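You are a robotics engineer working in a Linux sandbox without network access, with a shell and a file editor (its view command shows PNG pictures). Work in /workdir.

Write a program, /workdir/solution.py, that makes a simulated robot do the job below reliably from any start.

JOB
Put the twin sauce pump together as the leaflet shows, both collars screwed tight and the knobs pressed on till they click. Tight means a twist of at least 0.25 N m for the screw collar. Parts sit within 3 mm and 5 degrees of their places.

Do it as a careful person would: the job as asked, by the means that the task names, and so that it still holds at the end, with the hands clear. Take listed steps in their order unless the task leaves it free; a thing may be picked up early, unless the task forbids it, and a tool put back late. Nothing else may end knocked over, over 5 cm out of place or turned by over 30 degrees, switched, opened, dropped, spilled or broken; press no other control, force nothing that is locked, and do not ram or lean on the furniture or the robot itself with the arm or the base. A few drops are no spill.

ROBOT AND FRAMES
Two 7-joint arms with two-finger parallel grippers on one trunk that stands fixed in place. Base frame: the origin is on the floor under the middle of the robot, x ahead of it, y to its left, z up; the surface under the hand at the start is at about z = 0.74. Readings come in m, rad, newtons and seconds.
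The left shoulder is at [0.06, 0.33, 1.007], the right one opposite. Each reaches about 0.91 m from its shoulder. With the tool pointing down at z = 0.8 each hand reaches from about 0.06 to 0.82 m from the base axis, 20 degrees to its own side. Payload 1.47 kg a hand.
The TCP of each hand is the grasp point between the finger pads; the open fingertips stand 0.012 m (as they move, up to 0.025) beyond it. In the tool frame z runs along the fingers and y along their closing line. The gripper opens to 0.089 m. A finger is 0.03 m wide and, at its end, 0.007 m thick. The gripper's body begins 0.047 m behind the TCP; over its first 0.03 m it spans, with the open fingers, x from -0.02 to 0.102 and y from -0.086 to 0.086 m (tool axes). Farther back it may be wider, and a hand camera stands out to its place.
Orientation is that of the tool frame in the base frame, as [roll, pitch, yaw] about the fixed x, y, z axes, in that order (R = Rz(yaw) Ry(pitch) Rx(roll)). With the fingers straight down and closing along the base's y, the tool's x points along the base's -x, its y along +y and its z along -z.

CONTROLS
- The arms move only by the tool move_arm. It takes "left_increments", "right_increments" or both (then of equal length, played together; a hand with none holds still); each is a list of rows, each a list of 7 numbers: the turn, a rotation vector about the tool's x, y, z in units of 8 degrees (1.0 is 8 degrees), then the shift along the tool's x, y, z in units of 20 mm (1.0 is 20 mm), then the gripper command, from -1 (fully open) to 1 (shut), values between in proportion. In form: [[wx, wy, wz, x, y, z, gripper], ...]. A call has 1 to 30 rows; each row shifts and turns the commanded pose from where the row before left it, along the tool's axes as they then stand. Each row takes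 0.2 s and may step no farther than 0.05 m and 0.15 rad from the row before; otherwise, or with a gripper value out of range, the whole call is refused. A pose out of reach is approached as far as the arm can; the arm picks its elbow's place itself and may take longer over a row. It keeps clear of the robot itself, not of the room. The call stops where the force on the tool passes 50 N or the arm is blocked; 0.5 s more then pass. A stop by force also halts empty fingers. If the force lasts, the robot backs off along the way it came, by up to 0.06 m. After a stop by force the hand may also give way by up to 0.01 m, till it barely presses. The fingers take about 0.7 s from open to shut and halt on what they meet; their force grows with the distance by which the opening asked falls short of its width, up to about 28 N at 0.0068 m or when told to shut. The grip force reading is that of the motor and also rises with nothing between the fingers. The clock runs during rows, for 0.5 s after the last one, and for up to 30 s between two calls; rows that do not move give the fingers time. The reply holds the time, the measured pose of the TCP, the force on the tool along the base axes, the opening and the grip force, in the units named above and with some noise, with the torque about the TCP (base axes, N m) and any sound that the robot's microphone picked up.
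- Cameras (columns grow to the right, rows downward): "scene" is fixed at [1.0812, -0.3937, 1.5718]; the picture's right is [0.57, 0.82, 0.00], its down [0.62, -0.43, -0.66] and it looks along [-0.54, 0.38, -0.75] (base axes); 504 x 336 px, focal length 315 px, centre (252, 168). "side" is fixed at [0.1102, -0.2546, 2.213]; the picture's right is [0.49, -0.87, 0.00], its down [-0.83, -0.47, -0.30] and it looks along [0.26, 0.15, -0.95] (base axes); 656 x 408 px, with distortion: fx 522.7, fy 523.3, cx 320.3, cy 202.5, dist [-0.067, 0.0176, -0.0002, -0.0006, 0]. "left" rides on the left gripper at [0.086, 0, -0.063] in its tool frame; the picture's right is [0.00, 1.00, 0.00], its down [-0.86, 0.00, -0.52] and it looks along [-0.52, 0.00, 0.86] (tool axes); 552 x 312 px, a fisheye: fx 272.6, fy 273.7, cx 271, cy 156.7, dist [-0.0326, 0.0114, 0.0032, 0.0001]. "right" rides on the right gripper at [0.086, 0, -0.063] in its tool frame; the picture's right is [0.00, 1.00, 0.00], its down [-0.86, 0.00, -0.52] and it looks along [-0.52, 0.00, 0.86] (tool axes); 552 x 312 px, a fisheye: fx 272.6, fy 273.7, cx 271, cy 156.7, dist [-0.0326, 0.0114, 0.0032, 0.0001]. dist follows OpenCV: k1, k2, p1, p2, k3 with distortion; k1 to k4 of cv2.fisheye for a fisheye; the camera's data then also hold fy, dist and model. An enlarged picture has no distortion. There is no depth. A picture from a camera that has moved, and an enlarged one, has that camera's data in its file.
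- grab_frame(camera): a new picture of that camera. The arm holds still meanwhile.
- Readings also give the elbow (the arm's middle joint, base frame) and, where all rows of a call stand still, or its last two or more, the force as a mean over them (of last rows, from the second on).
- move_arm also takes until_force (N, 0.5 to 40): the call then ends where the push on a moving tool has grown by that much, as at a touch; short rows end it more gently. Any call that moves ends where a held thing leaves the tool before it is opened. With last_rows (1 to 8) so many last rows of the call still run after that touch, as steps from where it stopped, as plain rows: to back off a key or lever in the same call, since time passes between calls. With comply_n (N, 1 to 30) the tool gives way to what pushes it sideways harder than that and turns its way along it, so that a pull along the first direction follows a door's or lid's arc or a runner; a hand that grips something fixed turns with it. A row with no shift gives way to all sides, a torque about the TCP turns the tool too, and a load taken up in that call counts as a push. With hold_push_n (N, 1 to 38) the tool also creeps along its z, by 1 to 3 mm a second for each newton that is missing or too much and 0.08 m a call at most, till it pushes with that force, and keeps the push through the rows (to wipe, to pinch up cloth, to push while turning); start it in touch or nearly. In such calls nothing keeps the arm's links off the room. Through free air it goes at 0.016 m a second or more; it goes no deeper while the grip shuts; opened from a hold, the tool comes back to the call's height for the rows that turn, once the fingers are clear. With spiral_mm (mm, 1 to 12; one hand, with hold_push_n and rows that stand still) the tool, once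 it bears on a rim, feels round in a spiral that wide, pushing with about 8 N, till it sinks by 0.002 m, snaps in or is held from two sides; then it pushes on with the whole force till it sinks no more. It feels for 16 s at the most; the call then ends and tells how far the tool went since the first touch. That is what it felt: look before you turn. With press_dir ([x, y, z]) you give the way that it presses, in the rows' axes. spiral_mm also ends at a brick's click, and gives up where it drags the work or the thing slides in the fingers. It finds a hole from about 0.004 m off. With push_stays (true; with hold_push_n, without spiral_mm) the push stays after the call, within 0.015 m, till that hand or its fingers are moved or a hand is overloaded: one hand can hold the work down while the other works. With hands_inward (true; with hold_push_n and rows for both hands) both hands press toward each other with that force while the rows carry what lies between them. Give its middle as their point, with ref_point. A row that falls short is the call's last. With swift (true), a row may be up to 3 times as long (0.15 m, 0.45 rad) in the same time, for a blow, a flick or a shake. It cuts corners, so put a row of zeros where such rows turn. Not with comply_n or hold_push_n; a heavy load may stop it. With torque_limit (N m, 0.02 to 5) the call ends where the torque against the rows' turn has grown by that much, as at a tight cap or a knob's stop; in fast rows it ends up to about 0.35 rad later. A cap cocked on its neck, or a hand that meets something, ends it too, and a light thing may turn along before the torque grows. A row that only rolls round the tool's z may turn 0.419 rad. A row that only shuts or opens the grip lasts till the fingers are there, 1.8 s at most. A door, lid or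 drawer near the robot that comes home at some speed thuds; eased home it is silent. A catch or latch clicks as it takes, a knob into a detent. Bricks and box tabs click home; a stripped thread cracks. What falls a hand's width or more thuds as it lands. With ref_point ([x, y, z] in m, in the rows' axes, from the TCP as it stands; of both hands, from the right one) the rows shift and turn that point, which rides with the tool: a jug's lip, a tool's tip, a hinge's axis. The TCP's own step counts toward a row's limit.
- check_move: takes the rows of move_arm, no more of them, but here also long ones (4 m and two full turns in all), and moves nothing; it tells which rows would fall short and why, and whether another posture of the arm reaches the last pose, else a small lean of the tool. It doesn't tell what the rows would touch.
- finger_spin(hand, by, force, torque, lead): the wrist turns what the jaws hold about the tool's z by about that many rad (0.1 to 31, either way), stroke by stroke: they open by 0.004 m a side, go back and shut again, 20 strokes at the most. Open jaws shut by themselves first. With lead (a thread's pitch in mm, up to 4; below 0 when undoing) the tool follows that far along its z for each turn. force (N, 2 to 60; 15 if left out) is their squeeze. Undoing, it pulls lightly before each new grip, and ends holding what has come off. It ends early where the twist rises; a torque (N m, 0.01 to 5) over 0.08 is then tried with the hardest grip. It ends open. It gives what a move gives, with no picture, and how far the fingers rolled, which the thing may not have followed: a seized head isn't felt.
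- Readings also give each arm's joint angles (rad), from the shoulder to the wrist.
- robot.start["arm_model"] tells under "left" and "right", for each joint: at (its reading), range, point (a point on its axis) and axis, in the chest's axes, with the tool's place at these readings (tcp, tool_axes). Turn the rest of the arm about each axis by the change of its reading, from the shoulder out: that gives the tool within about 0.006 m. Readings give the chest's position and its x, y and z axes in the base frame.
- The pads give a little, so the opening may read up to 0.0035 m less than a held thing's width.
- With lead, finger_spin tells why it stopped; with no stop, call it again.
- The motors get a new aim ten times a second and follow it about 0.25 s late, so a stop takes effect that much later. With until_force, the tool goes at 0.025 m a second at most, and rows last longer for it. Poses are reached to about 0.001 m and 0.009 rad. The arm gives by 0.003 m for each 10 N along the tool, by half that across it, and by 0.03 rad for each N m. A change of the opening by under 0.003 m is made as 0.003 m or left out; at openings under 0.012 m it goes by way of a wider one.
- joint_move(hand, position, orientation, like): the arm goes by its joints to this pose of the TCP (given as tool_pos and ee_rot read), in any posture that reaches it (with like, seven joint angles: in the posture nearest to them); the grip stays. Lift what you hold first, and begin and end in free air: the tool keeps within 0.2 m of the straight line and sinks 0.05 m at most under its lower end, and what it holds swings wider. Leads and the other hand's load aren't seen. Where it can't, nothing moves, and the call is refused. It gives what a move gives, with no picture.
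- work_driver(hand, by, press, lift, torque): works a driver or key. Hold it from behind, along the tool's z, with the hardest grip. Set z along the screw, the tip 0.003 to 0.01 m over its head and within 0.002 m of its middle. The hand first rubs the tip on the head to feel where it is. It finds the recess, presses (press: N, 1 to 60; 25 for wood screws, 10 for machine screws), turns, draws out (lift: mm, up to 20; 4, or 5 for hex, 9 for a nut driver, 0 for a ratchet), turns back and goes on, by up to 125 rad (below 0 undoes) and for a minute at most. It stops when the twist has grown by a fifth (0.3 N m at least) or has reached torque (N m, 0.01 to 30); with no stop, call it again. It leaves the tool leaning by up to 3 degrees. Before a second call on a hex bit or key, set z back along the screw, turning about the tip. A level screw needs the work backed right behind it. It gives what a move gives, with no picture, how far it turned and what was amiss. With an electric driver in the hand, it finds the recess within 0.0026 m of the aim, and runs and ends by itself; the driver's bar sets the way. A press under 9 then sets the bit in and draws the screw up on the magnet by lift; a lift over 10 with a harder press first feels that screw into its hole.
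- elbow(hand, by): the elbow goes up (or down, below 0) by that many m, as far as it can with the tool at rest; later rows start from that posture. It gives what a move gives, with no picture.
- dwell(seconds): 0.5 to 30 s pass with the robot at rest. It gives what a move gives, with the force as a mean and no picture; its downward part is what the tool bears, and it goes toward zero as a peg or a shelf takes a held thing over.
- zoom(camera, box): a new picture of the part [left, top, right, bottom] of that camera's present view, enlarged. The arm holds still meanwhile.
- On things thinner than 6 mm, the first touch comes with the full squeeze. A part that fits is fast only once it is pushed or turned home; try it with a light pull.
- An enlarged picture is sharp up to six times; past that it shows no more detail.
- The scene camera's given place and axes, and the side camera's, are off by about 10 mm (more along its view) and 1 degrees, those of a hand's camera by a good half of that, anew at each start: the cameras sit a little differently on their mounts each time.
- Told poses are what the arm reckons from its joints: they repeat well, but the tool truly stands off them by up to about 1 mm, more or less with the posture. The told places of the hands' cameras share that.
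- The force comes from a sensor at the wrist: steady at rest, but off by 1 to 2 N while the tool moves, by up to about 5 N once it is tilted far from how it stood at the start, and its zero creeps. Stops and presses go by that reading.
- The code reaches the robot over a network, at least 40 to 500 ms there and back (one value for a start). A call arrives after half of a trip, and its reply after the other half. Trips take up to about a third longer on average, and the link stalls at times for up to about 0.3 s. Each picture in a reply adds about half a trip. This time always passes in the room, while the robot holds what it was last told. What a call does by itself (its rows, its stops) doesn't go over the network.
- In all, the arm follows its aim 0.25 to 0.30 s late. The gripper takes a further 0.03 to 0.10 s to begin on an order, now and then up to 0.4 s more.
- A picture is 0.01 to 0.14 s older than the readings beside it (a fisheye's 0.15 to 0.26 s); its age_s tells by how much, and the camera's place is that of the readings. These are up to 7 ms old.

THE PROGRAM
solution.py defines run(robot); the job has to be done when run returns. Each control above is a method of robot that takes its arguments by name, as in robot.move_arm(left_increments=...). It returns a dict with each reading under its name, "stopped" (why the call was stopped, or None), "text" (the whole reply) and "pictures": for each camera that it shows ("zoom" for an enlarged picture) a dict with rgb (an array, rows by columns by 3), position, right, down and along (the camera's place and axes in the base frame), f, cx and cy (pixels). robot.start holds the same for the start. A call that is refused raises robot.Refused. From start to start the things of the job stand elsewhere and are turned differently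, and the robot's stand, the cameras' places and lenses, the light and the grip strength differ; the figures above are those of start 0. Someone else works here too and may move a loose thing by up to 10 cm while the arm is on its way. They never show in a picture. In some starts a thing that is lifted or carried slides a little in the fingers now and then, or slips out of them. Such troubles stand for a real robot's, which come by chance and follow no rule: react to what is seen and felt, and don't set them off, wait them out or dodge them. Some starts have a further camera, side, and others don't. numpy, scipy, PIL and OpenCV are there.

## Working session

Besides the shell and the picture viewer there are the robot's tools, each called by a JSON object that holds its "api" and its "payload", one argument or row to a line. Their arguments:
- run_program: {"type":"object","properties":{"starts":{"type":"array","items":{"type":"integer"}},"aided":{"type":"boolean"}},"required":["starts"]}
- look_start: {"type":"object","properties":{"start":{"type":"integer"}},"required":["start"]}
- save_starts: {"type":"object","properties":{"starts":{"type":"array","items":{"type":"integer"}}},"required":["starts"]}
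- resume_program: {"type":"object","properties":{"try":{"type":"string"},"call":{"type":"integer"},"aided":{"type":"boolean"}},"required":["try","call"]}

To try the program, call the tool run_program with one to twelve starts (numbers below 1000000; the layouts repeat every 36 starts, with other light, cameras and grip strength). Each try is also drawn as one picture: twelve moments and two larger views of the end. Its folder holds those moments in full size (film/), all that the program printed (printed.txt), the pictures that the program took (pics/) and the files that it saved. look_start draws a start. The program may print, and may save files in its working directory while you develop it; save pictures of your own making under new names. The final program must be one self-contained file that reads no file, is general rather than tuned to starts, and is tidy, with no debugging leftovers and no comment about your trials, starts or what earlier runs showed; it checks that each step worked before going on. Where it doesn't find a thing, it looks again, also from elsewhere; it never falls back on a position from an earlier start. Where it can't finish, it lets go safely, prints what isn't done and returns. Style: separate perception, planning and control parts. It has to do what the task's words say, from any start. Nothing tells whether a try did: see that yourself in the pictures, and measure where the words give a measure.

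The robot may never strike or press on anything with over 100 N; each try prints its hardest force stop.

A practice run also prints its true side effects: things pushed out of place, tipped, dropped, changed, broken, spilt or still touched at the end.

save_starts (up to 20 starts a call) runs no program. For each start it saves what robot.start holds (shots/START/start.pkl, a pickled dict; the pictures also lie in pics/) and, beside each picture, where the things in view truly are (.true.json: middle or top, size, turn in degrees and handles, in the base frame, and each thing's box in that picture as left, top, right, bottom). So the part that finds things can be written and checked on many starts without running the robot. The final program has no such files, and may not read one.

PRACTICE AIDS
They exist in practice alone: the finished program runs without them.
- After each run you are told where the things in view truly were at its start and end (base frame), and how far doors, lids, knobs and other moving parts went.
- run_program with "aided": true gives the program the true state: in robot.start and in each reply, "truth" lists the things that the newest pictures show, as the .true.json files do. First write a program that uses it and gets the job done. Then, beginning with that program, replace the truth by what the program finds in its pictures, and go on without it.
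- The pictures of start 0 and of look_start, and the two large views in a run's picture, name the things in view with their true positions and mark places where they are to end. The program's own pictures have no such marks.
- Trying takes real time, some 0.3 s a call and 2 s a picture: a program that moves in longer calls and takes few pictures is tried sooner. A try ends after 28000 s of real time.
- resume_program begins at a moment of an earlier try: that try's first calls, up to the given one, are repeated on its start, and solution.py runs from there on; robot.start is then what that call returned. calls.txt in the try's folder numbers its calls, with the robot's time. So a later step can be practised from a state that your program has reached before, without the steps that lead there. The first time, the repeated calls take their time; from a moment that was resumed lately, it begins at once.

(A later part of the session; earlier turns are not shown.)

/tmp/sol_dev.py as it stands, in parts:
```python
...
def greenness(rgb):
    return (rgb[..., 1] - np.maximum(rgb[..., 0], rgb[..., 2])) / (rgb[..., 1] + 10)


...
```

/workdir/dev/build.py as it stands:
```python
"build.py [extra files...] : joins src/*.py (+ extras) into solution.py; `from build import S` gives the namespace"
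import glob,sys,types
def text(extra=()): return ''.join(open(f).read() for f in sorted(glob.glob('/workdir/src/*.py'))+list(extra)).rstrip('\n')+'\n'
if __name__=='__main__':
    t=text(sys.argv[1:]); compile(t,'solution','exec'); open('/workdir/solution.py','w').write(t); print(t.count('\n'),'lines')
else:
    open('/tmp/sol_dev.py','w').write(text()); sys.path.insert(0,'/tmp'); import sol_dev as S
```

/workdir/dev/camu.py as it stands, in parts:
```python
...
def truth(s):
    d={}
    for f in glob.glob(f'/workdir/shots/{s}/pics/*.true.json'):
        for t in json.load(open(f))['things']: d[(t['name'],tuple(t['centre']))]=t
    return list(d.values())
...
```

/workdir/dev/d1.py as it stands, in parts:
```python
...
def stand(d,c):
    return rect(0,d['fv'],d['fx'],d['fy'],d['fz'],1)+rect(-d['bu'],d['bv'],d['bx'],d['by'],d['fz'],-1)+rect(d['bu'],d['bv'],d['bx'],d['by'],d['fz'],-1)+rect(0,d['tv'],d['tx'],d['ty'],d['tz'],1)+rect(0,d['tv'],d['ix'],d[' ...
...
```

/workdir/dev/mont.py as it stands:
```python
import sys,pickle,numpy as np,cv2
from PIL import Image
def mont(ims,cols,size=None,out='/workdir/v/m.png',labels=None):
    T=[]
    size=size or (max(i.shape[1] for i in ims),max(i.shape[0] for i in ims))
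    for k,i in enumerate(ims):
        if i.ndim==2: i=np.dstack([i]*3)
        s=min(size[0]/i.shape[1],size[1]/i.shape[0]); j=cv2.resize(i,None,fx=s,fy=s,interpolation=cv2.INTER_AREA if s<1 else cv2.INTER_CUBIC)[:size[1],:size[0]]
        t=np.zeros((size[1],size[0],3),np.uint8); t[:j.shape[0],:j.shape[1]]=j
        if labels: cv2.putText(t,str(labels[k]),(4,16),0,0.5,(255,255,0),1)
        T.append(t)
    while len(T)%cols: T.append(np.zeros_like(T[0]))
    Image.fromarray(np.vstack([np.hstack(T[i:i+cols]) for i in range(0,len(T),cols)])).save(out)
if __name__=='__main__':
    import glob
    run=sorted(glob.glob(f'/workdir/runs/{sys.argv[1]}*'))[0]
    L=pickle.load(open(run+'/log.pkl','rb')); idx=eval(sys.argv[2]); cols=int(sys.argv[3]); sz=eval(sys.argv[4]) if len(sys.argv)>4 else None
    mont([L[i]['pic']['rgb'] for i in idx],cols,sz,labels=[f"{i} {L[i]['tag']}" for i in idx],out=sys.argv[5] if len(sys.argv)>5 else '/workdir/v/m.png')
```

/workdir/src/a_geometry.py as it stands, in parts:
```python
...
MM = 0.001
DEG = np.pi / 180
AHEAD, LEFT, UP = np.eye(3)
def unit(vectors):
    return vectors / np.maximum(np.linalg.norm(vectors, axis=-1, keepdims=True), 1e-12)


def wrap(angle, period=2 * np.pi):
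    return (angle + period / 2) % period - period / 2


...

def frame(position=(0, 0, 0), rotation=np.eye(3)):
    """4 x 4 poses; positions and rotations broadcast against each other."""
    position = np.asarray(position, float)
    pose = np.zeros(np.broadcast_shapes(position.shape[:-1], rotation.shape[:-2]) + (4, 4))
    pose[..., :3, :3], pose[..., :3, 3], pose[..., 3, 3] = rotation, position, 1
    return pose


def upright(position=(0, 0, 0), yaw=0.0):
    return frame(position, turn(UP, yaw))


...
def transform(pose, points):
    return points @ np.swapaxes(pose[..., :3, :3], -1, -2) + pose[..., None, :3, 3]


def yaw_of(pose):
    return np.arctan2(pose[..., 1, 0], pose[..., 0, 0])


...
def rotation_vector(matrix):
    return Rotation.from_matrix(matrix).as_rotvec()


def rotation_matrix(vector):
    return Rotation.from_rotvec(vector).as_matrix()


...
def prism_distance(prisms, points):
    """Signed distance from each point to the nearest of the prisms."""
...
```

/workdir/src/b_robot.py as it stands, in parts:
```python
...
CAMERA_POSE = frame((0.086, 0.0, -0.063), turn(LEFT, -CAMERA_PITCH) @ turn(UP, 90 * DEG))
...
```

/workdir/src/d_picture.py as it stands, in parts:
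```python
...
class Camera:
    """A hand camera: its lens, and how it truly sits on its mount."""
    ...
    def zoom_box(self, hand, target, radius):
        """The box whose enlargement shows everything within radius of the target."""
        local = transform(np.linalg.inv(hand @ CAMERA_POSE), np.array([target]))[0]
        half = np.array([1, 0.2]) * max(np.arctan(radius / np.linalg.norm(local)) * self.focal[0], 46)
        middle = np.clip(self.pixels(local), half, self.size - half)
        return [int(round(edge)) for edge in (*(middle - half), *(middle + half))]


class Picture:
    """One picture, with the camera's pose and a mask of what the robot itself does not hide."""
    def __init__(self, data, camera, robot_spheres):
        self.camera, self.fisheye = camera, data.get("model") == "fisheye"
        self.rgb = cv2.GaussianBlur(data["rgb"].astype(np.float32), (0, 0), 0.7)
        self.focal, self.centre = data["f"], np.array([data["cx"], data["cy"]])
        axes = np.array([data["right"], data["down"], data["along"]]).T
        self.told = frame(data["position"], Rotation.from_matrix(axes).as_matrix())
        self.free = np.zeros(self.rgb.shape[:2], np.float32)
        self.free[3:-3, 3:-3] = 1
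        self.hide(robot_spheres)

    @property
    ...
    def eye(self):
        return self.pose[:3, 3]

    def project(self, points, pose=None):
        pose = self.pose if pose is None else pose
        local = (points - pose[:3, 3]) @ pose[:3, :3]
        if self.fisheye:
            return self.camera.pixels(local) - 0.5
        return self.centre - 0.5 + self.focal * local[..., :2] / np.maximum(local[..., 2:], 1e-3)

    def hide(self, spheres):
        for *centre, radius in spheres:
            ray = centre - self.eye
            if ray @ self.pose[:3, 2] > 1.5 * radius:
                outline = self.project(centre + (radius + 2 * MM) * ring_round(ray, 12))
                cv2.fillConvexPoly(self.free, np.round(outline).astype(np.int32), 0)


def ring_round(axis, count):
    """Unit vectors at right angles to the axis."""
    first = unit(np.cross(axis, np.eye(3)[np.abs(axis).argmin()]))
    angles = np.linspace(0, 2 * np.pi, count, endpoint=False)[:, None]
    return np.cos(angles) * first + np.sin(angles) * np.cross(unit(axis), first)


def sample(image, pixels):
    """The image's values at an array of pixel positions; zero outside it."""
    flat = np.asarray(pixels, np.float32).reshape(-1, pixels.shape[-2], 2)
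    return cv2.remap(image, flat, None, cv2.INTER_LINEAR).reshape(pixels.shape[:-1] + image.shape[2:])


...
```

```bash
cd /workdir/src
cat > c_things.py <<'E'
# ======================================================================================
# Models: the things on the table, drawn in mm with the origin at the middle of the foot
# ======================================================================================
# An edge sample is a row of: point (3), tangent (3), facing (3), swell (1).
# It counts only while its facing points away from the camera, which leaves the sharp,
# occluding edges. A swell moves the point sideways onto the outline of a round body.

def line(start, end, facing=(0, 0, 0), swell=0.0, count=None):
    start, end = np.array([start, end]) * MM
    count = count or int(np.clip(np.linalg.norm(end - start) / (6 * MM), 5, 16))
    return np.c_[start + np.linspace(0.08, 0.92, count)[:, None] * (end - start),
                 np.tile([*unit(end - start), *facing, swell * MM], (count, 1))]


def rectangle(length, width, z, facing=0, x=0, y=0):
    """Half length and half width; facing is 1 for a top outline, -1 for a foot or a hole, 0 for always."""
    corners = np.array([(-1, -1, 0), (1, -1, 0), (1, 1, 0), (-1, 1, 0)]) * (length, width, 0) + (x, y, z)
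    return np.vstack([line(start, end, facing * np.cross(unit(end - start), UP))
                      for start, end in zip(corners, np.roll(corners, -1, axis=0))])


def ring(radius, z, facing=0, x=0, count=32):
    outward = ring_round(UP, count)
    return np.c_[(radius * outward + (x, 0, z)) * MM, np.cross(UP, outward), facing * outward, np.zeros(count)]


def shaft(radius, start, end, count=None):
    return np.vstack([line(start, end, swell=side * radius, count=count) for side in (-1, 1)])


def globe(radius, z):
    return np.array([[0, 0, z * MM, *tangent, 0, 0, 0, radius * MM] for tangent in ring_round(UP, 32)])


def box(length, width, top, x=0, y=0):
    return np.array([x, y, 0, length, width, 0, top]) * MM


def post(radius, top, x=0, y=0):
    return np.array([x, y, 0, 0, 0, radius, top]) * MM


@dataclass(frozen=True, eq=False)
class Kind:
    """What a kind of thing looks like and the room it takes."""
    name: str
    edges: np.ndarray
    prisms: list
    symmetry: int = 0  # Turns about the vertical that leave it the same; 0 if it is round.


STAND = Kind(
    "stand", symmetry=1,
    edges=np.vstack([rectangle(115, 54.8, 44, 1, y=42.7), *(rectangle(43.3, 43.6, 44, -1, x, 42.7) for x in (-60, 60)),
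                     rectangle(108.1, 34.9, 17.1, 1, y=-63.7), rectangle(101.15, 28.5, 17.1, -1, y=-63.7)]),
    prisms=[box(125, 102.5, 12), box(115, 55, 44, y=42.7), *(box(108, 3.2, 17, y=y) for y in (-95.4, -32)),
            *(box(3.5, 35, 17, x, -63.7) for x in (-104.6, 104.6))])
TRAY = Kind(
    "tray", symmetry=2,
    edges=np.vstack([rectangle(100, 27, 18, 1), rectangle(97.5, 24.5, 18, -1)]),
    prisms=[box(100, 27, 18)])
TUB = Kind(
    "tub", symmetry=4,
    edges=np.vstack([rectangle(42, 42, 94.7, 1), rectangle(39.1, 39.1, 94.7, -1)]),
    prisms=[*(box(1.5, 42, 95, x=x) for x in (-40.5, 40.5)), *(box(42, 1.5, 95, y=y) for y in (-40.5, 40.5))])
LID = Kind(
    "lid", symmetry=1,
    edges=np.vstack([rectangle(44, 44, 7.8, 1), ring(20, 32.6, 1), ring(16.3, 32.6, -1), shaft(4, (0, -45, 20), (0, -105, 20))]),
    prisms=[box(44, 44, 8), post(21, 33), box(4.5, 46, 24.5, y=-65)])
RACK = Kind(
    "rack", symmetry=1,
    edges=np.vstack([rectangle(79.7, 21.6, 22.4, 1, x=102.2), ring(12, 22.4, -1, 50, 16), ring(12, 22.4, -1, 100, 16),
                     ring(7.7, 22.4, -1, 157.2, 12), line((-17.9, -21.6, 5), (-17.9, 21.6, 5))]),
    prisms=[box(100, 21.6, 5.2, x=82), box(79.7, 21.6, 22.5, x=102.2), post(7.5, 23)])
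BARREL = Kind(
    "barrel",
    edges=np.vstack([ring(19.1, 108, 1), ring(11.6, 106.5, -1), ring(19.1, 105, -1), shaft(15, (0, 0, 35), (0, 0, 75))]),
    prisms=[post(19.1, 108)])
BALL = Kind("ball", edges=globe(7.9, 7.9), prisms=[post(8, 16)])
SPRING = Kind(
    "spring",
    edges=np.vstack([ring(10.5, 35, 1), shaft(10.5, (0, 0, 0), (0, 0, 36))]),
    prisms=[post(10.5, 36)])
PLUNGER = Kind(
    "plunger",
    edges=np.vstack([ring(11, 12.6, 1), ring(11, 0, -1), ring(5.75, 74.5, 1, count=16), shaft(5.75, (0, 0, 20), (0, 0, 72))]),
    prisms=[post(11, 13), post(6, 75.5)])
COLLAR = Kind(
    "collar",
    edges=np.vstack([ring(24.3, 16.3, 1), ring(24.6, 0, -1), ring(7.2, 16.3, -1, count=16)]),
    prisms=[post(25, 17)])
KNOB = Kind(
    "knob",
    edges=np.vstack([ring(17, 13.8, 1), ring(17, 0, -1), ring(13, 17.8, count=16)]),
    prisms=[post(17, 18.5)])


E
python3 - <<'E'
p='/workdir/src/d_picture.py'; t=open(p).read()
a=t.index('def ring_round'); b=t.index('def sample(')
rr=t[a:b]; t=t[:a]+t[b:]; open(p,'w').write(t)
p='/workdir/src/a_geometry.py'; t=open(p).read(); t=t.replace('def frame(',rr+'def frame('); open(p,'w').write(t)
E
cat > e_fit.py <<'E'
# ======================================================================================
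# Perception: fitting a model's edges to pictures
# ======================================================================================

NO_PRISMS = np.zeros((0, 7))


def edge_field(rgb, blur):
    """Two channels that hold each edge's doubled direction, of length near 1 at any clear edge."""
    smooth = np.log(cv2.GaussianBlur(rgb, (0, 0), blur) + 25)
    gx, gy = (cv2.Sobel(smooth, -1, *order, scale=blur / 8) for order in ((1, 0), (0, 1)))
    xx, yy, xy = ((a * b) @ np.ones(3, np.float32) for a, b in ((gx, gx), (gy, gy), (gx, gy)))
    return np.dstack([xx - yy, 2 * xy]) / (xx + yy + 0.07 ** 2)[..., None]


def doubled(normals):
    return np.stack([normals[..., 0] ** 2 - normals[..., 1] ** 2, 2 * normals[..., 0] * normals[..., 1]], -1)


class Outline:
    """The edges that a thing at some pose would show in one picture."""

    def __init__(self, edges, pose, picture, blockers=NO_PRISMS):
        rays = edges[:, :3] - transform(np.linalg.inv(pose), picture.eye[None])
        points = edges[:, :3] + edges[:, 9:] * unit(np.cross(edges[:, 3:6], rays))
        places = transform(pose, points)
        pixels = picture.project(places)
        tangents = unit(picture.project(transform(pose, points + 1e-4 * edges[:, 3:6])) - pixels)
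        shown = ((rays * edges[:, 6:9]).sum(1) >= 0) & (sample(picture.free, pixels) > 0.99)
        if len(blockers):
            sight = places + np.geomspace(2 * MM, 0.25, 40)[:, None, None] * unit(picture.eye - places)
            shown &= prism_distance(blockers, sight).min(0) > -0.3 * MM
        self.picture, self.points, self.pixels = picture, points[shown], pixels[shown]
        self.tangents, self.normals = tangents[shown], tangents[shown, ::-1] * (-1, 1)
        self.pixel_size = np.linalg.norm(rays, axis=1).mean() / picture.focal

    def __len__(self):
        return len(self.points)

    def match(self, reach):
        """Finds the picture's edge within reach of each sample: its offset in pixels and its clearness."""
        reach = max(reach / self.pixel_size, 1.5)
        offsets = np.arange(-np.ceil(reach) - 1, np.ceil(reach) + 1.1, 0.5)
        across = self.pixels[:, None] + offsets[:, None] * self.normals[:, None]
        profile = np.mean([sample(self.picture.rgb, across + along * self.tangents[:, None]) for along in (-2, -1, 0, 1, 2)], 0)
        slope = np.linalg.norm(profile[:, 2:] - profile[:, :-2], axis=2)
        before, middle, after = slope[:, :-2], slope[:, 1:-1], slope[:, 2:]
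        appeal = ((middle >= before) & (middle >= after)) * middle * np.exp(-(offsets[2:-2] / reach) ** 2)
        best = np.arange(len(self)), appeal.argmax(1)
        bend = np.minimum(before[best] - 2 * middle[best] + after[best], -1e-6)
        self.offsets = offsets[2:-2][best[1]] + np.clip(0.25 * (before[best] - after[best]) / bend, -0.25, 0.25)
        contrast = middle[best] * (appeal[best] > 0) / (profile.mean((1, 2)) + 60)
        self.weights = np.clip(contrast / 0.03 - 0.6, 0, 1)
        return self

    def misfit(self, pose, mount):
        """How far, in pixels, the samples would lie from their matched edges."""
        pixels = self.picture.project(transform(pose, self.points), self.picture.told @ mount)
        return ((pixels - self.pixels) * self.normals).sum(1) - self.offsets


def outlines(edges, pose, pictures, blockers=NO_PRISMS):
    return [outline for outline in (Outline(edges, pose, picture, blockers) for picture in pictures) if len(outline) > 5]


def nudge(change):
    """The pose for a shift and a rotation vector."""
    return frame(change[..., :3], rotation_matrix(change[..., 3:]))


def robust_step(misfit, weights, change, spread, tolerance):
    """Improves the change so that the misfits vanish, outliers aside; spread is its likely size."""
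    residuals = misfit(change)
    jacobian = np.zeros((len(residuals), len(change)))
    for i in np.flatnonzero(spread):
        jacobian[:, i] = (misfit(change + 0.01 * spread * (np.arange(len(change)) == i)) - residuals) / 0.01
    scaled, step = change / np.where(spread > 0, spread, np.inf), np.zeros(len(change))
    for _ in range(8):
        weighted = jacobian.T * weights / (1 + ((residuals + jacobian @ step) / tolerance) ** 2) / 1.5 ** 2
        step = -np.linalg.solve(weighted @ jacobian + np.eye(len(change)), weighted @ residuals + scaled)
    return change + step * spread


def search(edges, pose, pictures, ranges, step, about=None, blockers=NO_PRISMS):
    """The best pose on a grid: ranges are three shifts and three turns, either way, in the frame about."""
    about = pose if about is None else about
    local = np.linalg.inv(about) @ pose
    size = np.linalg.norm(transform(local, edges[:, :3]), axis=1).mean()
    steps = step / np.array([1, 1, 1, size, size, size])
    axes = [np.arange(-round(extent / pitch), round(extent / pitch) + 1) * pitch for extent, pitch in zip(ranges, steps)]
    poses = about @ nudge(np.array(list(itertools.product(*axes)))) @ local
    scores = np.zeros(len(poses))
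    for outline in outlines(edges, pose, pictures, blockers):
        picture = outline.picture
        strength = edge_field(picture.rgb, max(0.5 * step / outline.pixel_size, 0.8)) * picture.free[..., None]
        scores += (sample(strength, picture.project(transform(poses, outline.points))) * doubled(outline.normals)).sum((1, 2))
    return poses[scores.argmax()] if scores.any() else pose


def refine(edges, pose, pictures, spread, reach=1.5 * MM, about=None, blockers=NO_PRISMS):
    """Fits the pose closely; spread gives the likely shifts and turns in the frame about."""
    about = pose if about is None else about
    local, change = np.linalg.inv(about) @ pose, np.zeros(6)
    for part in (1, 0.7, 0.5, 0.35):
        seen = [outline.match(part * reach) for outline in outlines(edges, about @ nudge(change) @ local, pictures, blockers)]
        if not seen:
            break
        change = robust_step(
            lambda c: np.concatenate([o.misfit(about @ nudge(c) @ local, o.picture.camera.mount) for o in seen]),
            np.concatenate([o.weights for o in seen]), change, np.array(spread, float),
            max(0.25 * part * reach / seen[0].pixel_size, 0.5))
    return about @ nudge(change) @ local


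def support(edges, pose, pictures, blockers=NO_PRISMS, tolerance=0.5 * MM):
    """The share of the visible edge samples that the pictures bear out."""
    hits = [outline.match(2 * tolerance).weights * (np.abs(outline.offsets) < max(tolerance / outline.pixel_size, 0.8))
            for outline in outlines(edges, pose, pictures, blockers)]
    return sum(map(np.sum, hits)) / max(sum(map(len, hits)), 12)


def calibrate(camera, stand, pictures):
    """Finds how the camera sits on its mount, together with the stand's pose, from several pictures of the stand."""
    spread = np.array([20 * MM, 20 * MM, 2 * MM, 0, 0, 3 * DEG] + [5 * MM] * 3 + [1 * DEG] * 3)
    found = [search(STAND.edges, stand, [picture], (20 * MM, 20 * MM, 0, 0, 0, 3 * DEG), 2 * MM) for picture in pictures]
    change = np.zeros(12)
    for reach in np.array([3, 2, 1.5, 1, 0.7, 0.7]) * MM:
        seen = [outline.match(reach) for pose, picture in zip(found, pictures) for outline in outlines(STAND.edges, pose, [picture])]
        for tolerance in (8, 0.25 * reach / seen[0].pixel_size):
            change = robust_step(lambda c: np.concatenate([o.misfit(stand @ nudge(c[:6]), nudge(c[6:])) for o in seen]),
                                 np.concatenate([o.weights for o in seen]), change, spread, tolerance)
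        camera.mount, found = nudge(change[6:]), [stand @ nudge(change[:6])] * len(pictures)
    return found[0]


E
cd ../dev; cat > data.py <<'E'
from build import S
import pickle,glob,numpy as np,cv2,camu
from mont import mont
STARTS=[0,28,4,9,14,15,19,22,25,27,31,12,6,21]
def tpose(t,z=.74): return S.upright((*t['centre'][:2],z),np.radians(t['yaw']))
def load(s,calib=True):
    d=pickle.load(open(glob.glob(f'/workdir/runs/01[23]_start{s}/log.pkl')[0],'rb'))
    cams={h:S.Camera(d['start']['pictures'][h]) for h in('left','right')}
    P={(h,t):[S.Picture(l['data'],cams[h],l['spheres']) for l in d['log'] if l['side']==h and l['tag']==t] for h in cams for t in('wide','stand')}
    T=camu.truth(s); st=tpose([t for t in T if 'stand' in t['name']][0]); stands={}
    if calib:
        for h in cams: stands[h]=S.calibrate(cams[h],st,P[h,'stand'])
    return P,T,stands,d
def draw(pic,items,k=1,blockers=S.NO_PRISMS):
    im=cv2.resize(np.clip(pic.rgb,0,255).astype(np.uint8),None,fx=k,fy=k,interpolation=cv2.INTER_CUBIC)
    for edges,pose in items:
        o=S.Outline(edges,pose,pic,blockers)
        for u in o.pixels: cv2.circle(im,tuple(int(x) for x in ((u+.5)*k-.5)*16),20,(255,0,255),-1,cv2.LINE_AA,4)
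    return im
E
cat > t3.py <<'E'
from data import *
import time
for s in STARTS:
    t=time.time(); P,T,st,d=load(s); t=time.time()-t; tr=tpose([t for t in T if 'stand' in t['name']][0])
    for h in st:
        m=P[h,'stand'][0].camera.mount
        print(s,h[0],((st[h]-tr)[:3,3]*1000).round(1),np.degrees(S.wrap(S.yaw_of(st[h])-S.yaw_of(tr))).round(2),'mount',(m[:3,3]*1000).round(1),(S.rotation_vector(m[:3,:3])*1000).round(1),[round(float(S.support(S.STAND.edges,st[h],[p])),2) for p in P[h,'stand']+P[h,'wide']],round(t,1))
E
python3 t3.py
```

```text
0 l [-0.3 -0.4  0.2] -0.48 mount [ 3.6 -2.3  0.4] [ 4.2  3.8 -3.7] [1.0, 0.97, 0.96, 0.93, 1.0, 0.46, 0.4, 0.34, 0.56] 1.2
0 r [ 0.1  0.3 -1.1] -0.14 mount [-6.8 -7.3  3.1] [-1.9  7.2 -3.4] [1.0, 0.99, 1.0, 0.99, 0.98, 0.98, 1.0, 1.0, 0.94] 1.2
28 l [0.4 1.6 0. ] 1.1 mount [4.8 0.8 3.9] [-9.6  3.6 -7. ] [1.0, 0.96, 0.97, 0.93, 0.89, 0.4, 0.0, 0.09, 0.64] 1.2
28 r [-0.2 -0.3 -0.1] 0.74 mount [-1.1  3.4 -7.2] [-0.7 -3.5 -9.6] [0.98, 0.91, 0.99, 0.94, 0.83, 0.33, 0.7, 0.82, 0.71] 1.2
4 l [-0.2  0.3 -0.3] -0.28 mount [-1.6 -2.6 -3.3] [ 1.  -4.2 -7.7] [0.95, 0.92, 0.89, 0.9, 0.71, 0.88, 0.9, 0.84, 0.94] 1.1
4 r [ 0.8  1.2 -0.3] -0.32 mount [ -2.6   0.9 -13.8] [-0.7  0.4 -2.2] [0.93, 0.82, 0.88, 0.89, 1.0, 0.95, 0.97, 0.73, 0.94] 1.1
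9 l [0.4 0.4 0.7] -0.18 mount [ 1.6 -6.3 -5.5] [3.1 0.9 0.9] [0.99, 0.95, 0.95, 0.82, 0.9, 0.15, 0.29, 0.4, 0.56] 1.1
9 r [0.2 0.5 0.1] 0.64 mount [-0.7  0.3 -3.9] [-0.3 -2.  -8.1] [1.0, 0.89, 0.95, 0.98, 1.0, 0.44, 0.38, 0.35, 0.52] 1.1
14 l [-6.6 -1.5 -3.2] -1.07 mount [ 2.7  7.9 12.2] [ -2.1 -20.8  -7.7] [0.39, 0.34, 0.15, 0.48, 0.31, 0.18, 0.13, 0.03, 0.06] 1.1
14 r [-0.2 -1.1  0. ] -0.26 mount [-9.2 -2.3 -7.6] [2.9 0.8 0. ] [0.89, 0.97, 0.95, 0.95, 0.99, 0.55, 0.19, 0.51, 0.32] 1.1
15 l [-0.1 -0.1  0. ] -0.48 mount [ 2.2 -0.2 -8.7] [-2.9 -3.6 -3.8] [0.99, 0.99, 1.0, 0.95, 1.0, 0.99, 1.0, 0.85, 0.84] 1.1
15 r [-0.1 -0.1 -0.3] -0.14 mount [-2.8 -0.8 -3.9] [ 0.7  2.5 -2.8] [0.9, 0.91, 0.99, 0.97, 0.99, 1.0, 0.9, 0.69, 0.48] 1.1
19 l [ 0.7  0.5 -1.1] 0.07 mount [ 2.5 -3.9 -3.7] [ 8.8  8.2 -3.5] [0.99, 0.99, 0.99, 0.93, 0.99, 0.97, 0.99, 0.66, 0.75] 1.1
19 r [-0.1  0.7 -0.4] 0.07 mount [0.3 0.3 4. ] [  2.1 -10.1   8. ] [0.89, 0.93, 0.97, 0.71, 0.97, 0.98, 0.42, 0.59, 0.98] 1.1
22 l [-0.7 -1.6 -0.6] 0.5 mount [ 2.9  6.6 -8. ] [ 2.1  4.3 -5.7] [1.0, 0.98, 0.91, 0.96, 1.0, 0.96, 1.0, 0.67, 0.7] 1.1
22 r [-0.2 -0.2 -1. ] 0.68 mount [-0.7 -0.6 -2.8] [-4.1  1.7 -9.8] [1.0, 0.98, 0.92, 0.88, 0.99, 0.61, 0.84, 0.44, 0.43] 1.1
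25 l [-0.1 -0.1 -0.1] -0.69 mount [  0.3   1.8 -12.2] [ -2.1 -13.6  -0.9] [0.91, 0.9, 1.0, 0.87, 1.0, 0.75, 0.35, 0.5, 0.81] 1.1
25 r [ 0.5  1.  -0.6] -0.32 mount [-0.7 -2.1  5.8] [-0.1 -6.   6.9] [0.89, 0.91, 0.99, 0.91, 0.81, 0.98, 0.93, 0.79, 0.85] 1.1
27 l [-3.9  2.1 -2.6] -0.29 mount [ 3.2 -3.1 -0.3] [ -0.3 -22.2 -11.6] [0.11, 0.66, 0.29, 0.23, 0.5, 0.42, 0.23, 0.29, 0.37] 0.8
27 r [0.1 0.  0.7] 0.07 mount [-0.2 -0.9  6.2] [-13.   10.   -4.2] [0.94, 0.99, 0.89, 0.99, 0.89, 0.22, 0.1, 0.0, 0.71] 0.8
31 l [-0.  -0.3 -0. ] -0.47 mount [ 0.8 -0.7 -0.5] [ 4.  -7.1  8.9] [0.99, 0.99, 0.95, 0.96, 0.9, 0.89, 0.65, 0.59, 0.52] 0.8
31 r [-0.7 -0.8 -0.6] -0.11 mount [ 0.   1.2 -1.1] [10.1 -7.6 -8.7] [0.91, 0.8, 0.86, 0.97, 1.0, 0.6, 0.41, 0.45, 0.81] 0.8
12 l [-0.3 -1.  -0.2] -0.16 mount [ 5.   0.1 -9.1] [-4.8 -0.9 -3.8] [0.85, 0.85, 0.89, 0.86, 0.81, 0.81, 0.65, 0.89, 0.5] 0.8
12 r [-0.1  0.1 -0.5] -0.38 mount [-6.8 -1.4  6. ] [-4.4  3.5  3.4] [0.97, 0.95, 0.9, 0.83, 0.92, 0.78, 0.55, 0.73, 0.98] 0.8
6 l [-0.1 -0.7 -0.5] 0.1 mount [ 1.1  3.7 -4.3] [ 0.8  5.5 10.7] [0.95, 0.91, 0.73, 0.94, 0.97, 0.96, 0.83, 0.85, 0.97] 0.8
6 r [ 0.6  0.4 -0.1] 0.38 mount [-0.7  0.5 10.4] [-1.4 -2.1 -0.4] [0.92, 0.94, 0.92, 0.89, 0.86, 0.72, 0.6, 0.65, 0.78] 0.8
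21 l [-1.6 -0.3 -0.3] -0.18 mount [11.5 12.2 -2.4] [ 15.8 -45.3  -9.5] [0.39, 0.16, 0.51, 0.24, 0.21, 0.23, 0.1, 0.35, 0.39] 0.7
21 r [ 0.2  0.5 -0.3] 0.35 mount [ 3.8 -0.1 -7.8] [-13.1  -2.1   2. ] [0.97, 0.93, 0.99, 0.89, 1.0, 0.97, 0.98, 0.58, 0.56] 0.7
```

```bash
cd /workdir/dev; cat > t4.py <<'E'
from data import *
ims=[]
for s in (14,21,27):
    P,T,st,d=load(s,False); tr=tpose([t for t in T if 'stand' in t['name']][0])
    for p in P['left','stand']:
        f=S.search(S.STAND.edges, tr, [p], (20 * S.MM, 20 * S.MM, 0, 0, 0, 3 * S.DEG), 2 * S.MM)
        print(s,((f-tr)[:3,3]*1000).round(1),np.degrees(S.wrap(S.yaw_of(f)-S.yaw_of(tr))).round(2)); ims.append(draw(p,[(S.STAND.edges,f)]))
mont(ims,5,(330,330))
E
python3 t4.py
```

```text
14 [ 8.1 -1.4  0. ] -1.13
14 [-0.8 12.   0. ] -1.13
14 [-1.7 -4.1  0. ] -1.13
14 [ -8.9 -16.7   0. ] -1.13
14 [-10.1   1.3   0. ] -1.13
21 [ 3.6 -8.2  0. ] -1.13
21 [ 2.6 11.9  0. ] 0.0
21 [ 5.9 -2.3  0. ] 0.0
21 [-4.2 -3.8  0. ] 1.13
21 [-8.2 -3.6  0. ] 0.0
27 [-3.  -8.4  0. ] 0.0
27 [0. 0. 0.] 0.0
27 [-7.9 -1.   0. ] 0.0
27 [-9.  -9.2  0. ] 0.0
27 [-2.7  5.7  0. ] 0.0
```

View /workdir/v/m.png

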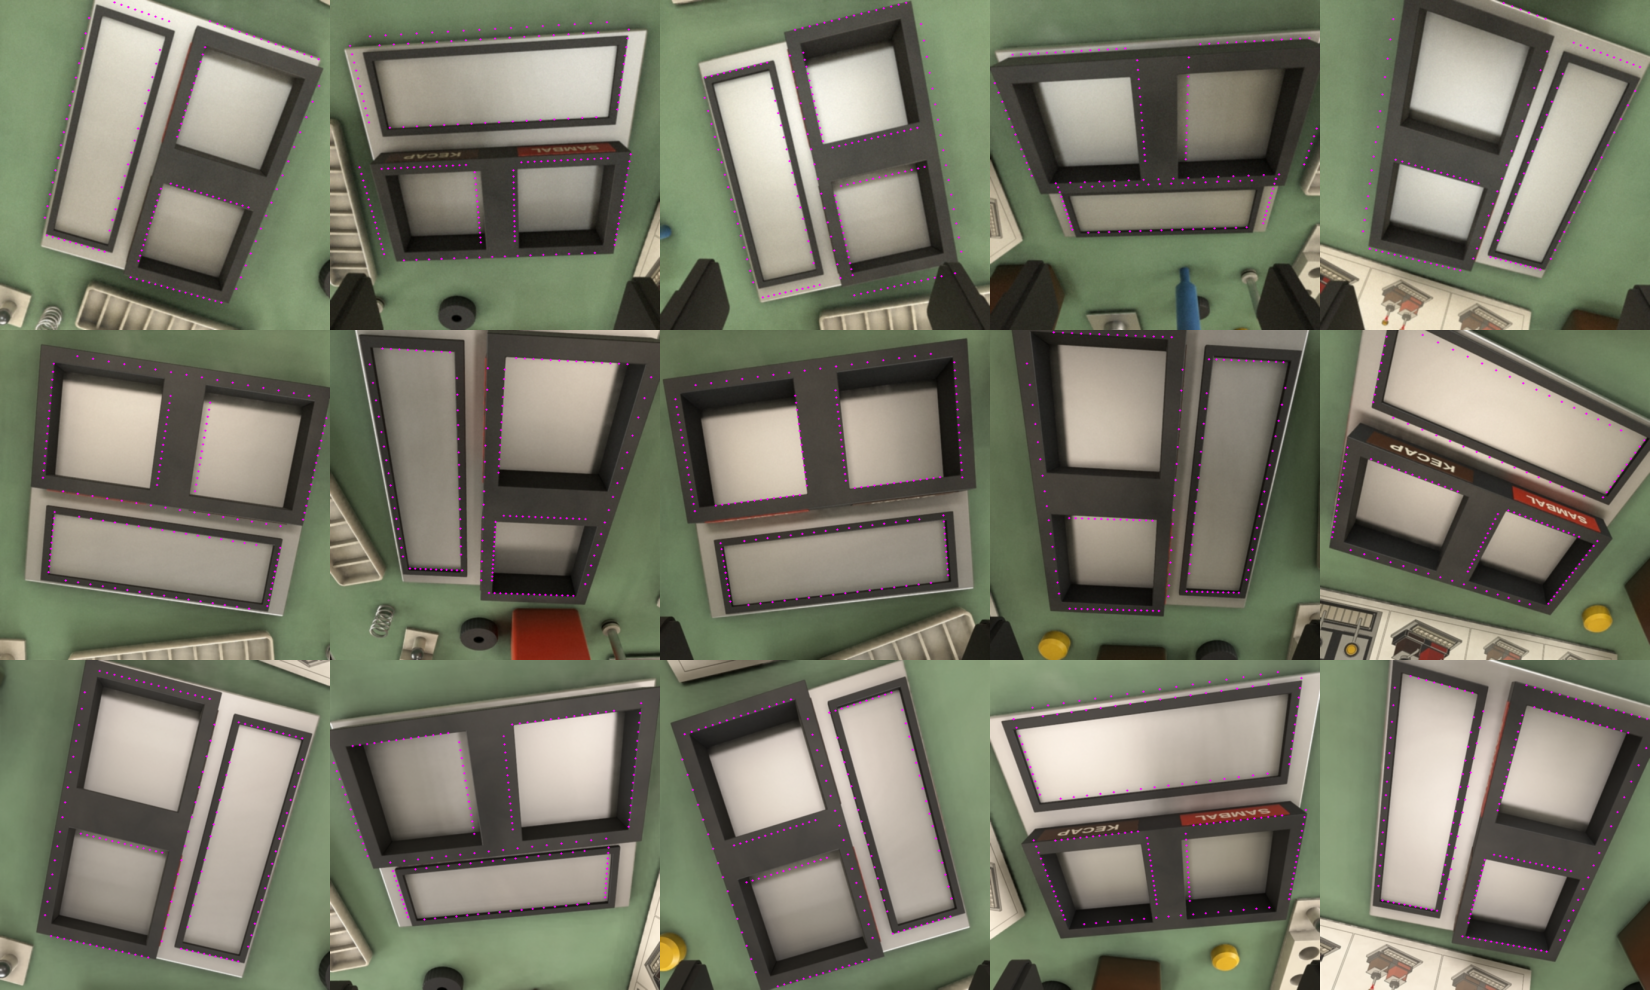

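```bash
cd /workdir/src && python3 - <<'E'
p='e_fit.py'; t=open(p).read()
a=t.index('def calibrate(')
t=t[:a]+'''def calibrate(camera, stand, close, wide):
    """Finds how the camera sits on its mount, together with the stand's pose, from pictures of the stand."""
    found = []
    for picture in close:
        pose = search(STAND.edges, stand, [picture], (27 * MM, 27 * MM, 27 * MM, 0, 0, 3 * DEG), 4.5 * MM)
        pose = search(STAND.edges, pose, [picture], (4 * MM, 4 * MM, 8 * MM, 0, 0, 2 * DEG), 2 * MM)
        found.append(refine(STAND.edges, pose, [picture], [5 * MM] * 3 + [1 * DEG] * 3, 3 * MM))
    seen = [outline.match(1.5 * MM) for pose, picture in zip(found, close) for outline in outlines(STAND.edges, pose, [picture])]
    spread = np.array([20 * MM, 20 * MM, 1 * MM, 0, 0, 3 * DEG] + [10 * MM] * 3 + [1 * DEG] * 3)
    change = np.zeros(12)
    for reach in np.array([5, 4, 3, 2, 1.5, 1, 0.7]) * MM:
        for tolerance in (8, 2, 0.25 * reach / seen[0].pixel_size):
            change = robust_step(lambda c: np.concatenate([o.misfit(stand @ nudge(c[:6]), nudge(c[6:])) for o in seen]),
                                 np.concatenate([o.weights for o in seen]), change, spread, tolerance)
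        camera.mount = nudge(change[6:])
        for picture in close + wide:
            picture.mask_robot()
        seen = [outline.match(reach) for outline in outlines(STAND.edges, stand @ nudge(change[:6]), close + wide)]
    return stand @ nudge(change[:6])


'''
open(p,'w').write(t)
p='d_picture.py'; t=open(p).read()
t=t.replace('''        self.free = np.zeros(self.rgb.shape[:2], np.float32)
        self.free[3:-3, 3:-3] = 1
        self.hide(robot_spheres)
''','''        self.robot_spheres = robot_spheres
        self.mask_robot()
''').replace('''    def hide(self, spheres):
        for *centre, radius in spheres:
''','''    def mask_robot(self):
        self.free = np.zeros(self.rgb.shape[:2], np.float32)
        self.free[3:-3, 3:-3] = 1
        for *centre, radius in self.robot_spheres:
''').replace("np.linalg.inv(hand @ CAMERA_POSE)","np.linalg.inv(hand @ CAMERA_POSE @ self.mount)")
open(p,'w').write(t)
E
cd ../dev; sed -i "s/S.calibrate(cams\[h\],st,P\[h,'stand'\])/S.calibrate(cams[h],S.frame((.008,-.006,0))@st@S.upright(yaw=.02),P[h,'stand'],P[h,'wide'])/" data.py; python3 t3.py
```

```text
0 l [-0.3 -0.5  0.2] -0.18 mount [ 3.5 -2.4  0.4] [ 4.   5.  -8.6] [1.0, 0.96, 0.96, 0.95, 1.0, 0.98, 0.98, 0.99, 1.0] 3.3
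0 r [ 0.1  0.3 -1. ] -0.19 mount [-6.8 -7.4  3. ] [-2.5  6.9 -2.5] [1.0, 0.98, 1.0, 0.99, 0.98, 0.99, 0.99, 1.0, 0.98] 3.3
28 l [0.3 1.9 0.9] 0.59 mount [5.4 1.7 2.9] [-8.  -0.   1.7] [1.0, 0.99, 0.78, 0.85, 1.0, 0.99, 1.0, 0.93, 0.94] 2.9
28 r [-0.1 -0.2 -0.4] 0.54 mount [-0.2  3.4 -6.8] [-0.2 -6.9 -7.1] [0.8, 0.91, 0.87, 0.77, 0.99, 0.95, 1.0, 0.85, 0.78] 2.9
4 l [-0.2  0.3 -0.4] -0.36 mount [-1.5 -2.8 -3.1] [ 0.4 -4.8 -6.6] [0.96, 0.92, 0.89, 0.92, 0.71, 0.96, 0.99, 0.83, 0.94] 2.2
4 r [ 0.7  1.1 -0.2] -0.33 mount [ -2.6   1.6 -14. ] [ 1.4  0.5 -2. ] [0.74, 0.86, 0.71, 0.89, 1.0, 0.99, 1.0, 0.99, 0.98] 2.2
9 l [0.5 0.5 0.2] 0.3 mount [ 2.  -6.2 -5.3] [ 4.   1.3 -8.2] [0.97, 0.95, 0.8, 0.92, 1.0, 0.98, 0.99, 0.93, 0.99] 2.2
9 r [0.2 0.6 0. ] 0.26 mount [-0.5  0.3 -3.7] [-0.2 -3.8 -1.6] [1.0, 0.9, 0.96, 0.98, 1.0, 0.99, 1.0, 0.9, 0.92] 2.2
14 l [-0.4  1.2  0.3] -0.16 mount [ -0.9   5.7 -10.4] [ -3.3  -8.6 -17. ] [0.76, 0.96, 0.92, 0.87, 0.75, 0.99, 1.0, 1.0, 0.99] 2.2
14 r [-0.2 -1.1  0.1] -0.56 mount [-9.2 -2.2 -7.4] [ 3.5 -0.3  5. ] [0.85, 0.99, 0.96, 0.96, 0.99, 0.86, 0.77, 0.99, 0.9] 2.2
15 l [-0.1 -0.1  0.1] -0.4 mount [ 2.3 -0.2 -8.6] [-2.7 -3.5 -5.2] [0.99, 0.99, 1.0, 0.95, 1.0, 0.99, 1.0, 0.91, 0.94] 2.6
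15 r [-0.1 -0.1 -0.4] -0.29 mount [-2.6 -0.7 -3.9] [ 1.2  1.4 -0.3] [0.93, 0.9, 0.99, 0.97, 0.99, 1.0, 1.0, 0.7, 0.7] 2.6
19 l [ 0.7  0.6 -0.9] 0.11 mount [ 2.4 -3.3 -3.9] [10.6  8.7 -4.1] [0.99, 0.99, 0.96, 0.93, 0.99, 0.98, 0.99, 0.96, 0.99] 3.1
19 r [-0.1  0.7 -0.3] 0.21 mount [0.5 0.2 4. ] [  1.8 -10.4   5.5] [0.9, 0.92, 0.99, 0.78, 0.9, 0.99, 0.81, 0.59, 0.99] 3.1
22 l [-0.8 -1.6 -0.3] 0.45 mount [ 3.4  6.7 -8.3] [ 2.3  2.5 -5.6] [1.0, 0.99, 0.91, 0.97, 0.99, 1.0, 1.0, 0.98, 0.94] 3.3
22 r [-0.1 -0.2 -1. ] 0.44 mount [-0.4 -0.6 -2.7] [-4.  -0.1 -6. ] [1.0, 0.93, 0.91, 0.88, 0.99, 1.0, 1.0, 0.93, 0.89] 3.3
25 l [-0.1 -0.2  0. ] -0.44 mount [  0.1   1.9 -12.2] [ -1.9 -12.5  -4.8] [0.92, 0.92, 1.0, 0.88, 0.97, 0.97, 0.97, 0.83, 1.0] 3.3
25 r [ 0.5  0.8 -0.7] -0.34 mount [-0.7 -1.8  5.7] [ 1.1 -6.   7.4] [0.89, 0.9, 0.99, 0.87, 0.81, 0.98, 1.0, 0.87, 0.9] 3.3
27 l [1.  0.1 1.2] -0.41 mount [-5.5 -3.2 10.9] [ 4.4 -1.5  1.2] [0.88, 0.8, 0.89, 0.99, 0.99, 0.92, 0.95, 0.98, 0.99] 3.2
27 r [0.1 0.2 0.3] -0.4 mount [ 0.6 -0.8  6.9] [-12.2   6.1   3.3] [0.94, 0.98, 0.96, 0.81, 0.87, 1.0, 1.0, 0.36, 1.0] 3.2
31 l [-0.  -0.4 -0.2] -0.25 mount [ 1.  -0.8 -0.3] [ 4.  -6.6  5.1] [0.99, 0.99, 0.94, 0.89, 0.9, 0.99, 1.0, 1.0, 1.0] 3.0
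31 r [-0.7 -0.6 -0.6] -0.23 mount [ 0.4  0.8 -0.9] [ 9.3 -9.  -6.7] [0.87, 0.94, 0.77, 0.99, 1.0, 0.79, 0.6, 0.59, 0.91] 3.0
12 l [-0.3 -0.9 -0.2] -0.32 mount [ 5.1 -0.2 -9.2] [-5.9 -2.  -0.9] [0.86, 0.9, 0.88, 0.88, 0.81, 0.97, 0.99, 0.97, 0.96] 3.4
12 r [-0.1  0.1 -0.4] -0.29 mount [-6.7 -1.4  6.1] [-4.   3.3  1.1] [0.97, 0.93, 0.89, 0.77, 0.97, 1.0, 1.0, 0.94, 0.95] 3.4
6 l [-0.1 -0.7 -0.5] 0.14 mount [ 1.   4.  -4.3] [ 1.8  5.8 10. ] [0.83, 0.91, 0.74, 0.94, 0.97, 0.97, 1.0, 0.86, 0.96] 3.8
6 r [ 0.7  0.3 -0.3] 0.28 mount [-0.9  0.7 10.3] [-0.6 -1.6  1.9] [0.92, 0.94, 0.74, 0.82, 1.0, 0.92, 1.0, 0.92, 0.89] 3.8
21 l [ 0.2  0.1 -0.1] 0.17 mount [ 0.3  2.5 18.8] [ 0.8 -9.6 -7.8] [0.89, 0.91, 0.91, 0.9, 1.0, 0.99, 1.0, 0.91, 0.98] 3.3
21 r [ 0.2  0.6 -0.3] 0.18 mount [ 4.1  0.2 -7.8] [-11.9  -3.7   4.7] [0.98, 0.93, 0.99, 0.9, 1.0, 0.98, 1.0, 0.82, 0.92] 3.3
```

```bash
cd /workdir/dev; cat > cache.py <<'E'
from data import *
import data
C={}
for s in STARTS:
    P,T,st,d=load(s); C[s]=dict(mount={h:P[h,'wide'][0].camera.mount for h in st},stand=st)
pickle.dump(C,open('calib.pkl','wb'))
E
python3 cache.py; cat >> data.py <<'E'
def fast(s):
    P,T,_,d=load(s,False); C=pickle.load(open('/workdir/dev/calib.pkl','rb'))[s]
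    for (h,t),ps in P.items():
        for p in ps: p.camera.mount=C['mount'][h]; p.mask_robot()
    return P,T,C['stand'],d
KN={'drip tray':'TRAY','red tub':'TUB','brown tub':'TUB','spout lid':'LID','pump barrel':'BARREL','valve ball':'BALL','spring':'SPRING','plunger':'PLUNGER','screw collar':'COLLAR','push knob':'KNOB','pump stand':'STAND'}
def true_pose(t):
    p=tpose(t,.74+(.021 if 'ball' in t['name'] else .005 if t['centre'][2]==.799 else 0))
    return p@S.frame((0,.033,0)) if 'lid' in t['name'] else p
E
cat > t5.py <<'E'
from data import *
import collections
SK={'TRAY':S.rectangle(80,12,10),'TUB':S.rectangle(40,40,70),'LID':S.rectangle(33,33,6),'BARREL':S.ring(15.5,106),'BALL':S.ring(4,8),'SPRING':np.vstack([S.ring(9.5,z,count=12) for z in(10,20,30)]),'PLUNGER':S.line((0,0,5),(0,0,70)),'COLLAR':S.ring(16,12),'KNOB':S.ring(8,12),'STAND':S.rectangle(108,49,44,y=42.7)}
R=collections.defaultdict(list); E=collections.defaultdict(list)
for s in STARTS:
    P,T,st,d=fast(s); W=P['left','wide']+P['right','wide']
    for p in W:
        g=S.greenness(p.rgb)*p.free; p.table=np.median(p.rgb[g>0.6*np.percentile(g[g>0],75)],0)
    print(s,W[0].table.round(),W[3].table.round(),W[4].table.round())
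    for t in T:
        k=KN[t['name']]; pose=true_pose(t); c=[]; K=getattr(S,k)
        f=S.refine(K.edges,pose,W,[.002,.002,0,0,0,.02*(K.symmetry>0)],.002)
        E[t['name']].append([*((f-pose)[:2,3]*1000),S.support(K.edges,f,W)])
        for p in W:
            u=p.project(S.transform(f,SK[k][:,:3])); ok=S.sample(p.free,u)>.99
            c.append(np.log((S.sample(p.rgb,u)[ok]+10)/(p.table+10)))
        c=np.vstack(c); c=np.median(np.c_[c[:,0]-c[:,1],c[:,2]-c[:,1],c[:,1]],0); R[t['name']].append(c)
np.set_printoptions(precision=2,suppress=True)
for k,v in R.items(): e=np.array(E[k]); print(f'{k:14s}',np.median(v,0),np.min(v,0),np.max(v,0),'err',np.abs(e[:,:2]).max(),'sup',np.percentile(e[:,2],[0,50]))
E
python3 t5.py
```

```text
0 [112. 128.  97.] [106. 121.  92.] [117. 127.  92.]
28 [110. 133. 108.] [116. 140. 113.] [126. 129.  95.]
4 [108. 130. 102.] [104. 124.  98.] [135. 169. 140.]
9 [144. 167. 129.] [144. 169. 129.] [134. 152. 118.]
14 [109. 128.  94.] [122. 143. 106.] [134. 161. 124.]
15 [104. 124. 100.] [109. 130. 105.] [120. 142. 116.]
19 [107. 120.  90.] [111. 124.  93.] [122. 136. 104.]
22 [102. 113.  85.] [109. 121.  90.] [117. 135. 105.]
25 [120. 144. 112.] [106. 127.  99.] [122. 144. 113.]
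27 [118. 136. 103.] [112. 130.  98.] [138. 157. 124.]
31 [134. 158. 129.] [130. 153. 125.] [150. 167. 133.]
12 [159. 196. 167.] [160. 197. 168.] [160. 191. 159.]
6 [146. 169. 128.] [161. 186. 141.] [120. 138. 104.]
21 [103. 120.  88.] [105. 122.  89.] [150. 166. 121.]
pump stand     [ 0.18  0.18 -0.64] [ 0.16  0.16 -0.67] [ 0.19  0.19 -0.59] err 1.1007269718445318 sup [0.74 0.9 ]
drip tray      [0.2  0.12 0.04] [ 0.19  0.11 -0.05] [0.21 0.12 0.07] err 1.3130033956960558 sup [0.75 0.84]
red tub        [ 1.27 -0.21 -1.13] [ 1.19 -0.26 -1.3 ] [ 1.33 -0.15 -1.03] err 1.7844542909400962 sup [0.72 0.86]
spout lid      [0.18 0.17 0.11] [ 0.16  0.13 -0.25] [0.21 0.19 0.35] err 2.537718658487842 sup [0.51 0.77]
pump barrel    [-0.18  0.51 -0.17] [-0.22  0.45 -0.38] [-0.12  0.54 -0.07] err 2.126702930770552 sup [0.67 0.79]
valve ball     [ 0.15  0.16 -0.5 ] [ 0.13  0.13 -0.63] [ 0.19  0.17 -0.43] err 1.358735291543303 sup [0.7  0.84]
spring         [ 0.14  0.14 -0.14] [ 0.12  0.09 -0.37] [0.17 0.16 0.08] err 1.5192910400728676 sup [0.   0.75]
plunger        [ 0.09  0.05 -0.23] [ 0.03  0.02 -0.5 ] [ 0.17  0.11 -0.02] err 1.511069234838014 sup [0.48 0.62]
brown tub      [ 0.5  -0.13 -1.21] [ 0.44 -0.16 -1.32] [ 0.53 -0.09 -0.98] err 1.3305292853881823 sup [0.51 0.82]
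screw collar   [ 0.18  0.19 -0.71] [ 0.16  0.17 -0.75] [ 0.18  0.21 -0.56] err 1.8710211555854617 sup [0.7  0.85]
push knob      [ 0.36 -0.83  0.2 ] [ 0.22 -1.    0.14] [ 0.38 -0.47  0.29] err 2.431857494012035 sup [0.62 0.75]
```

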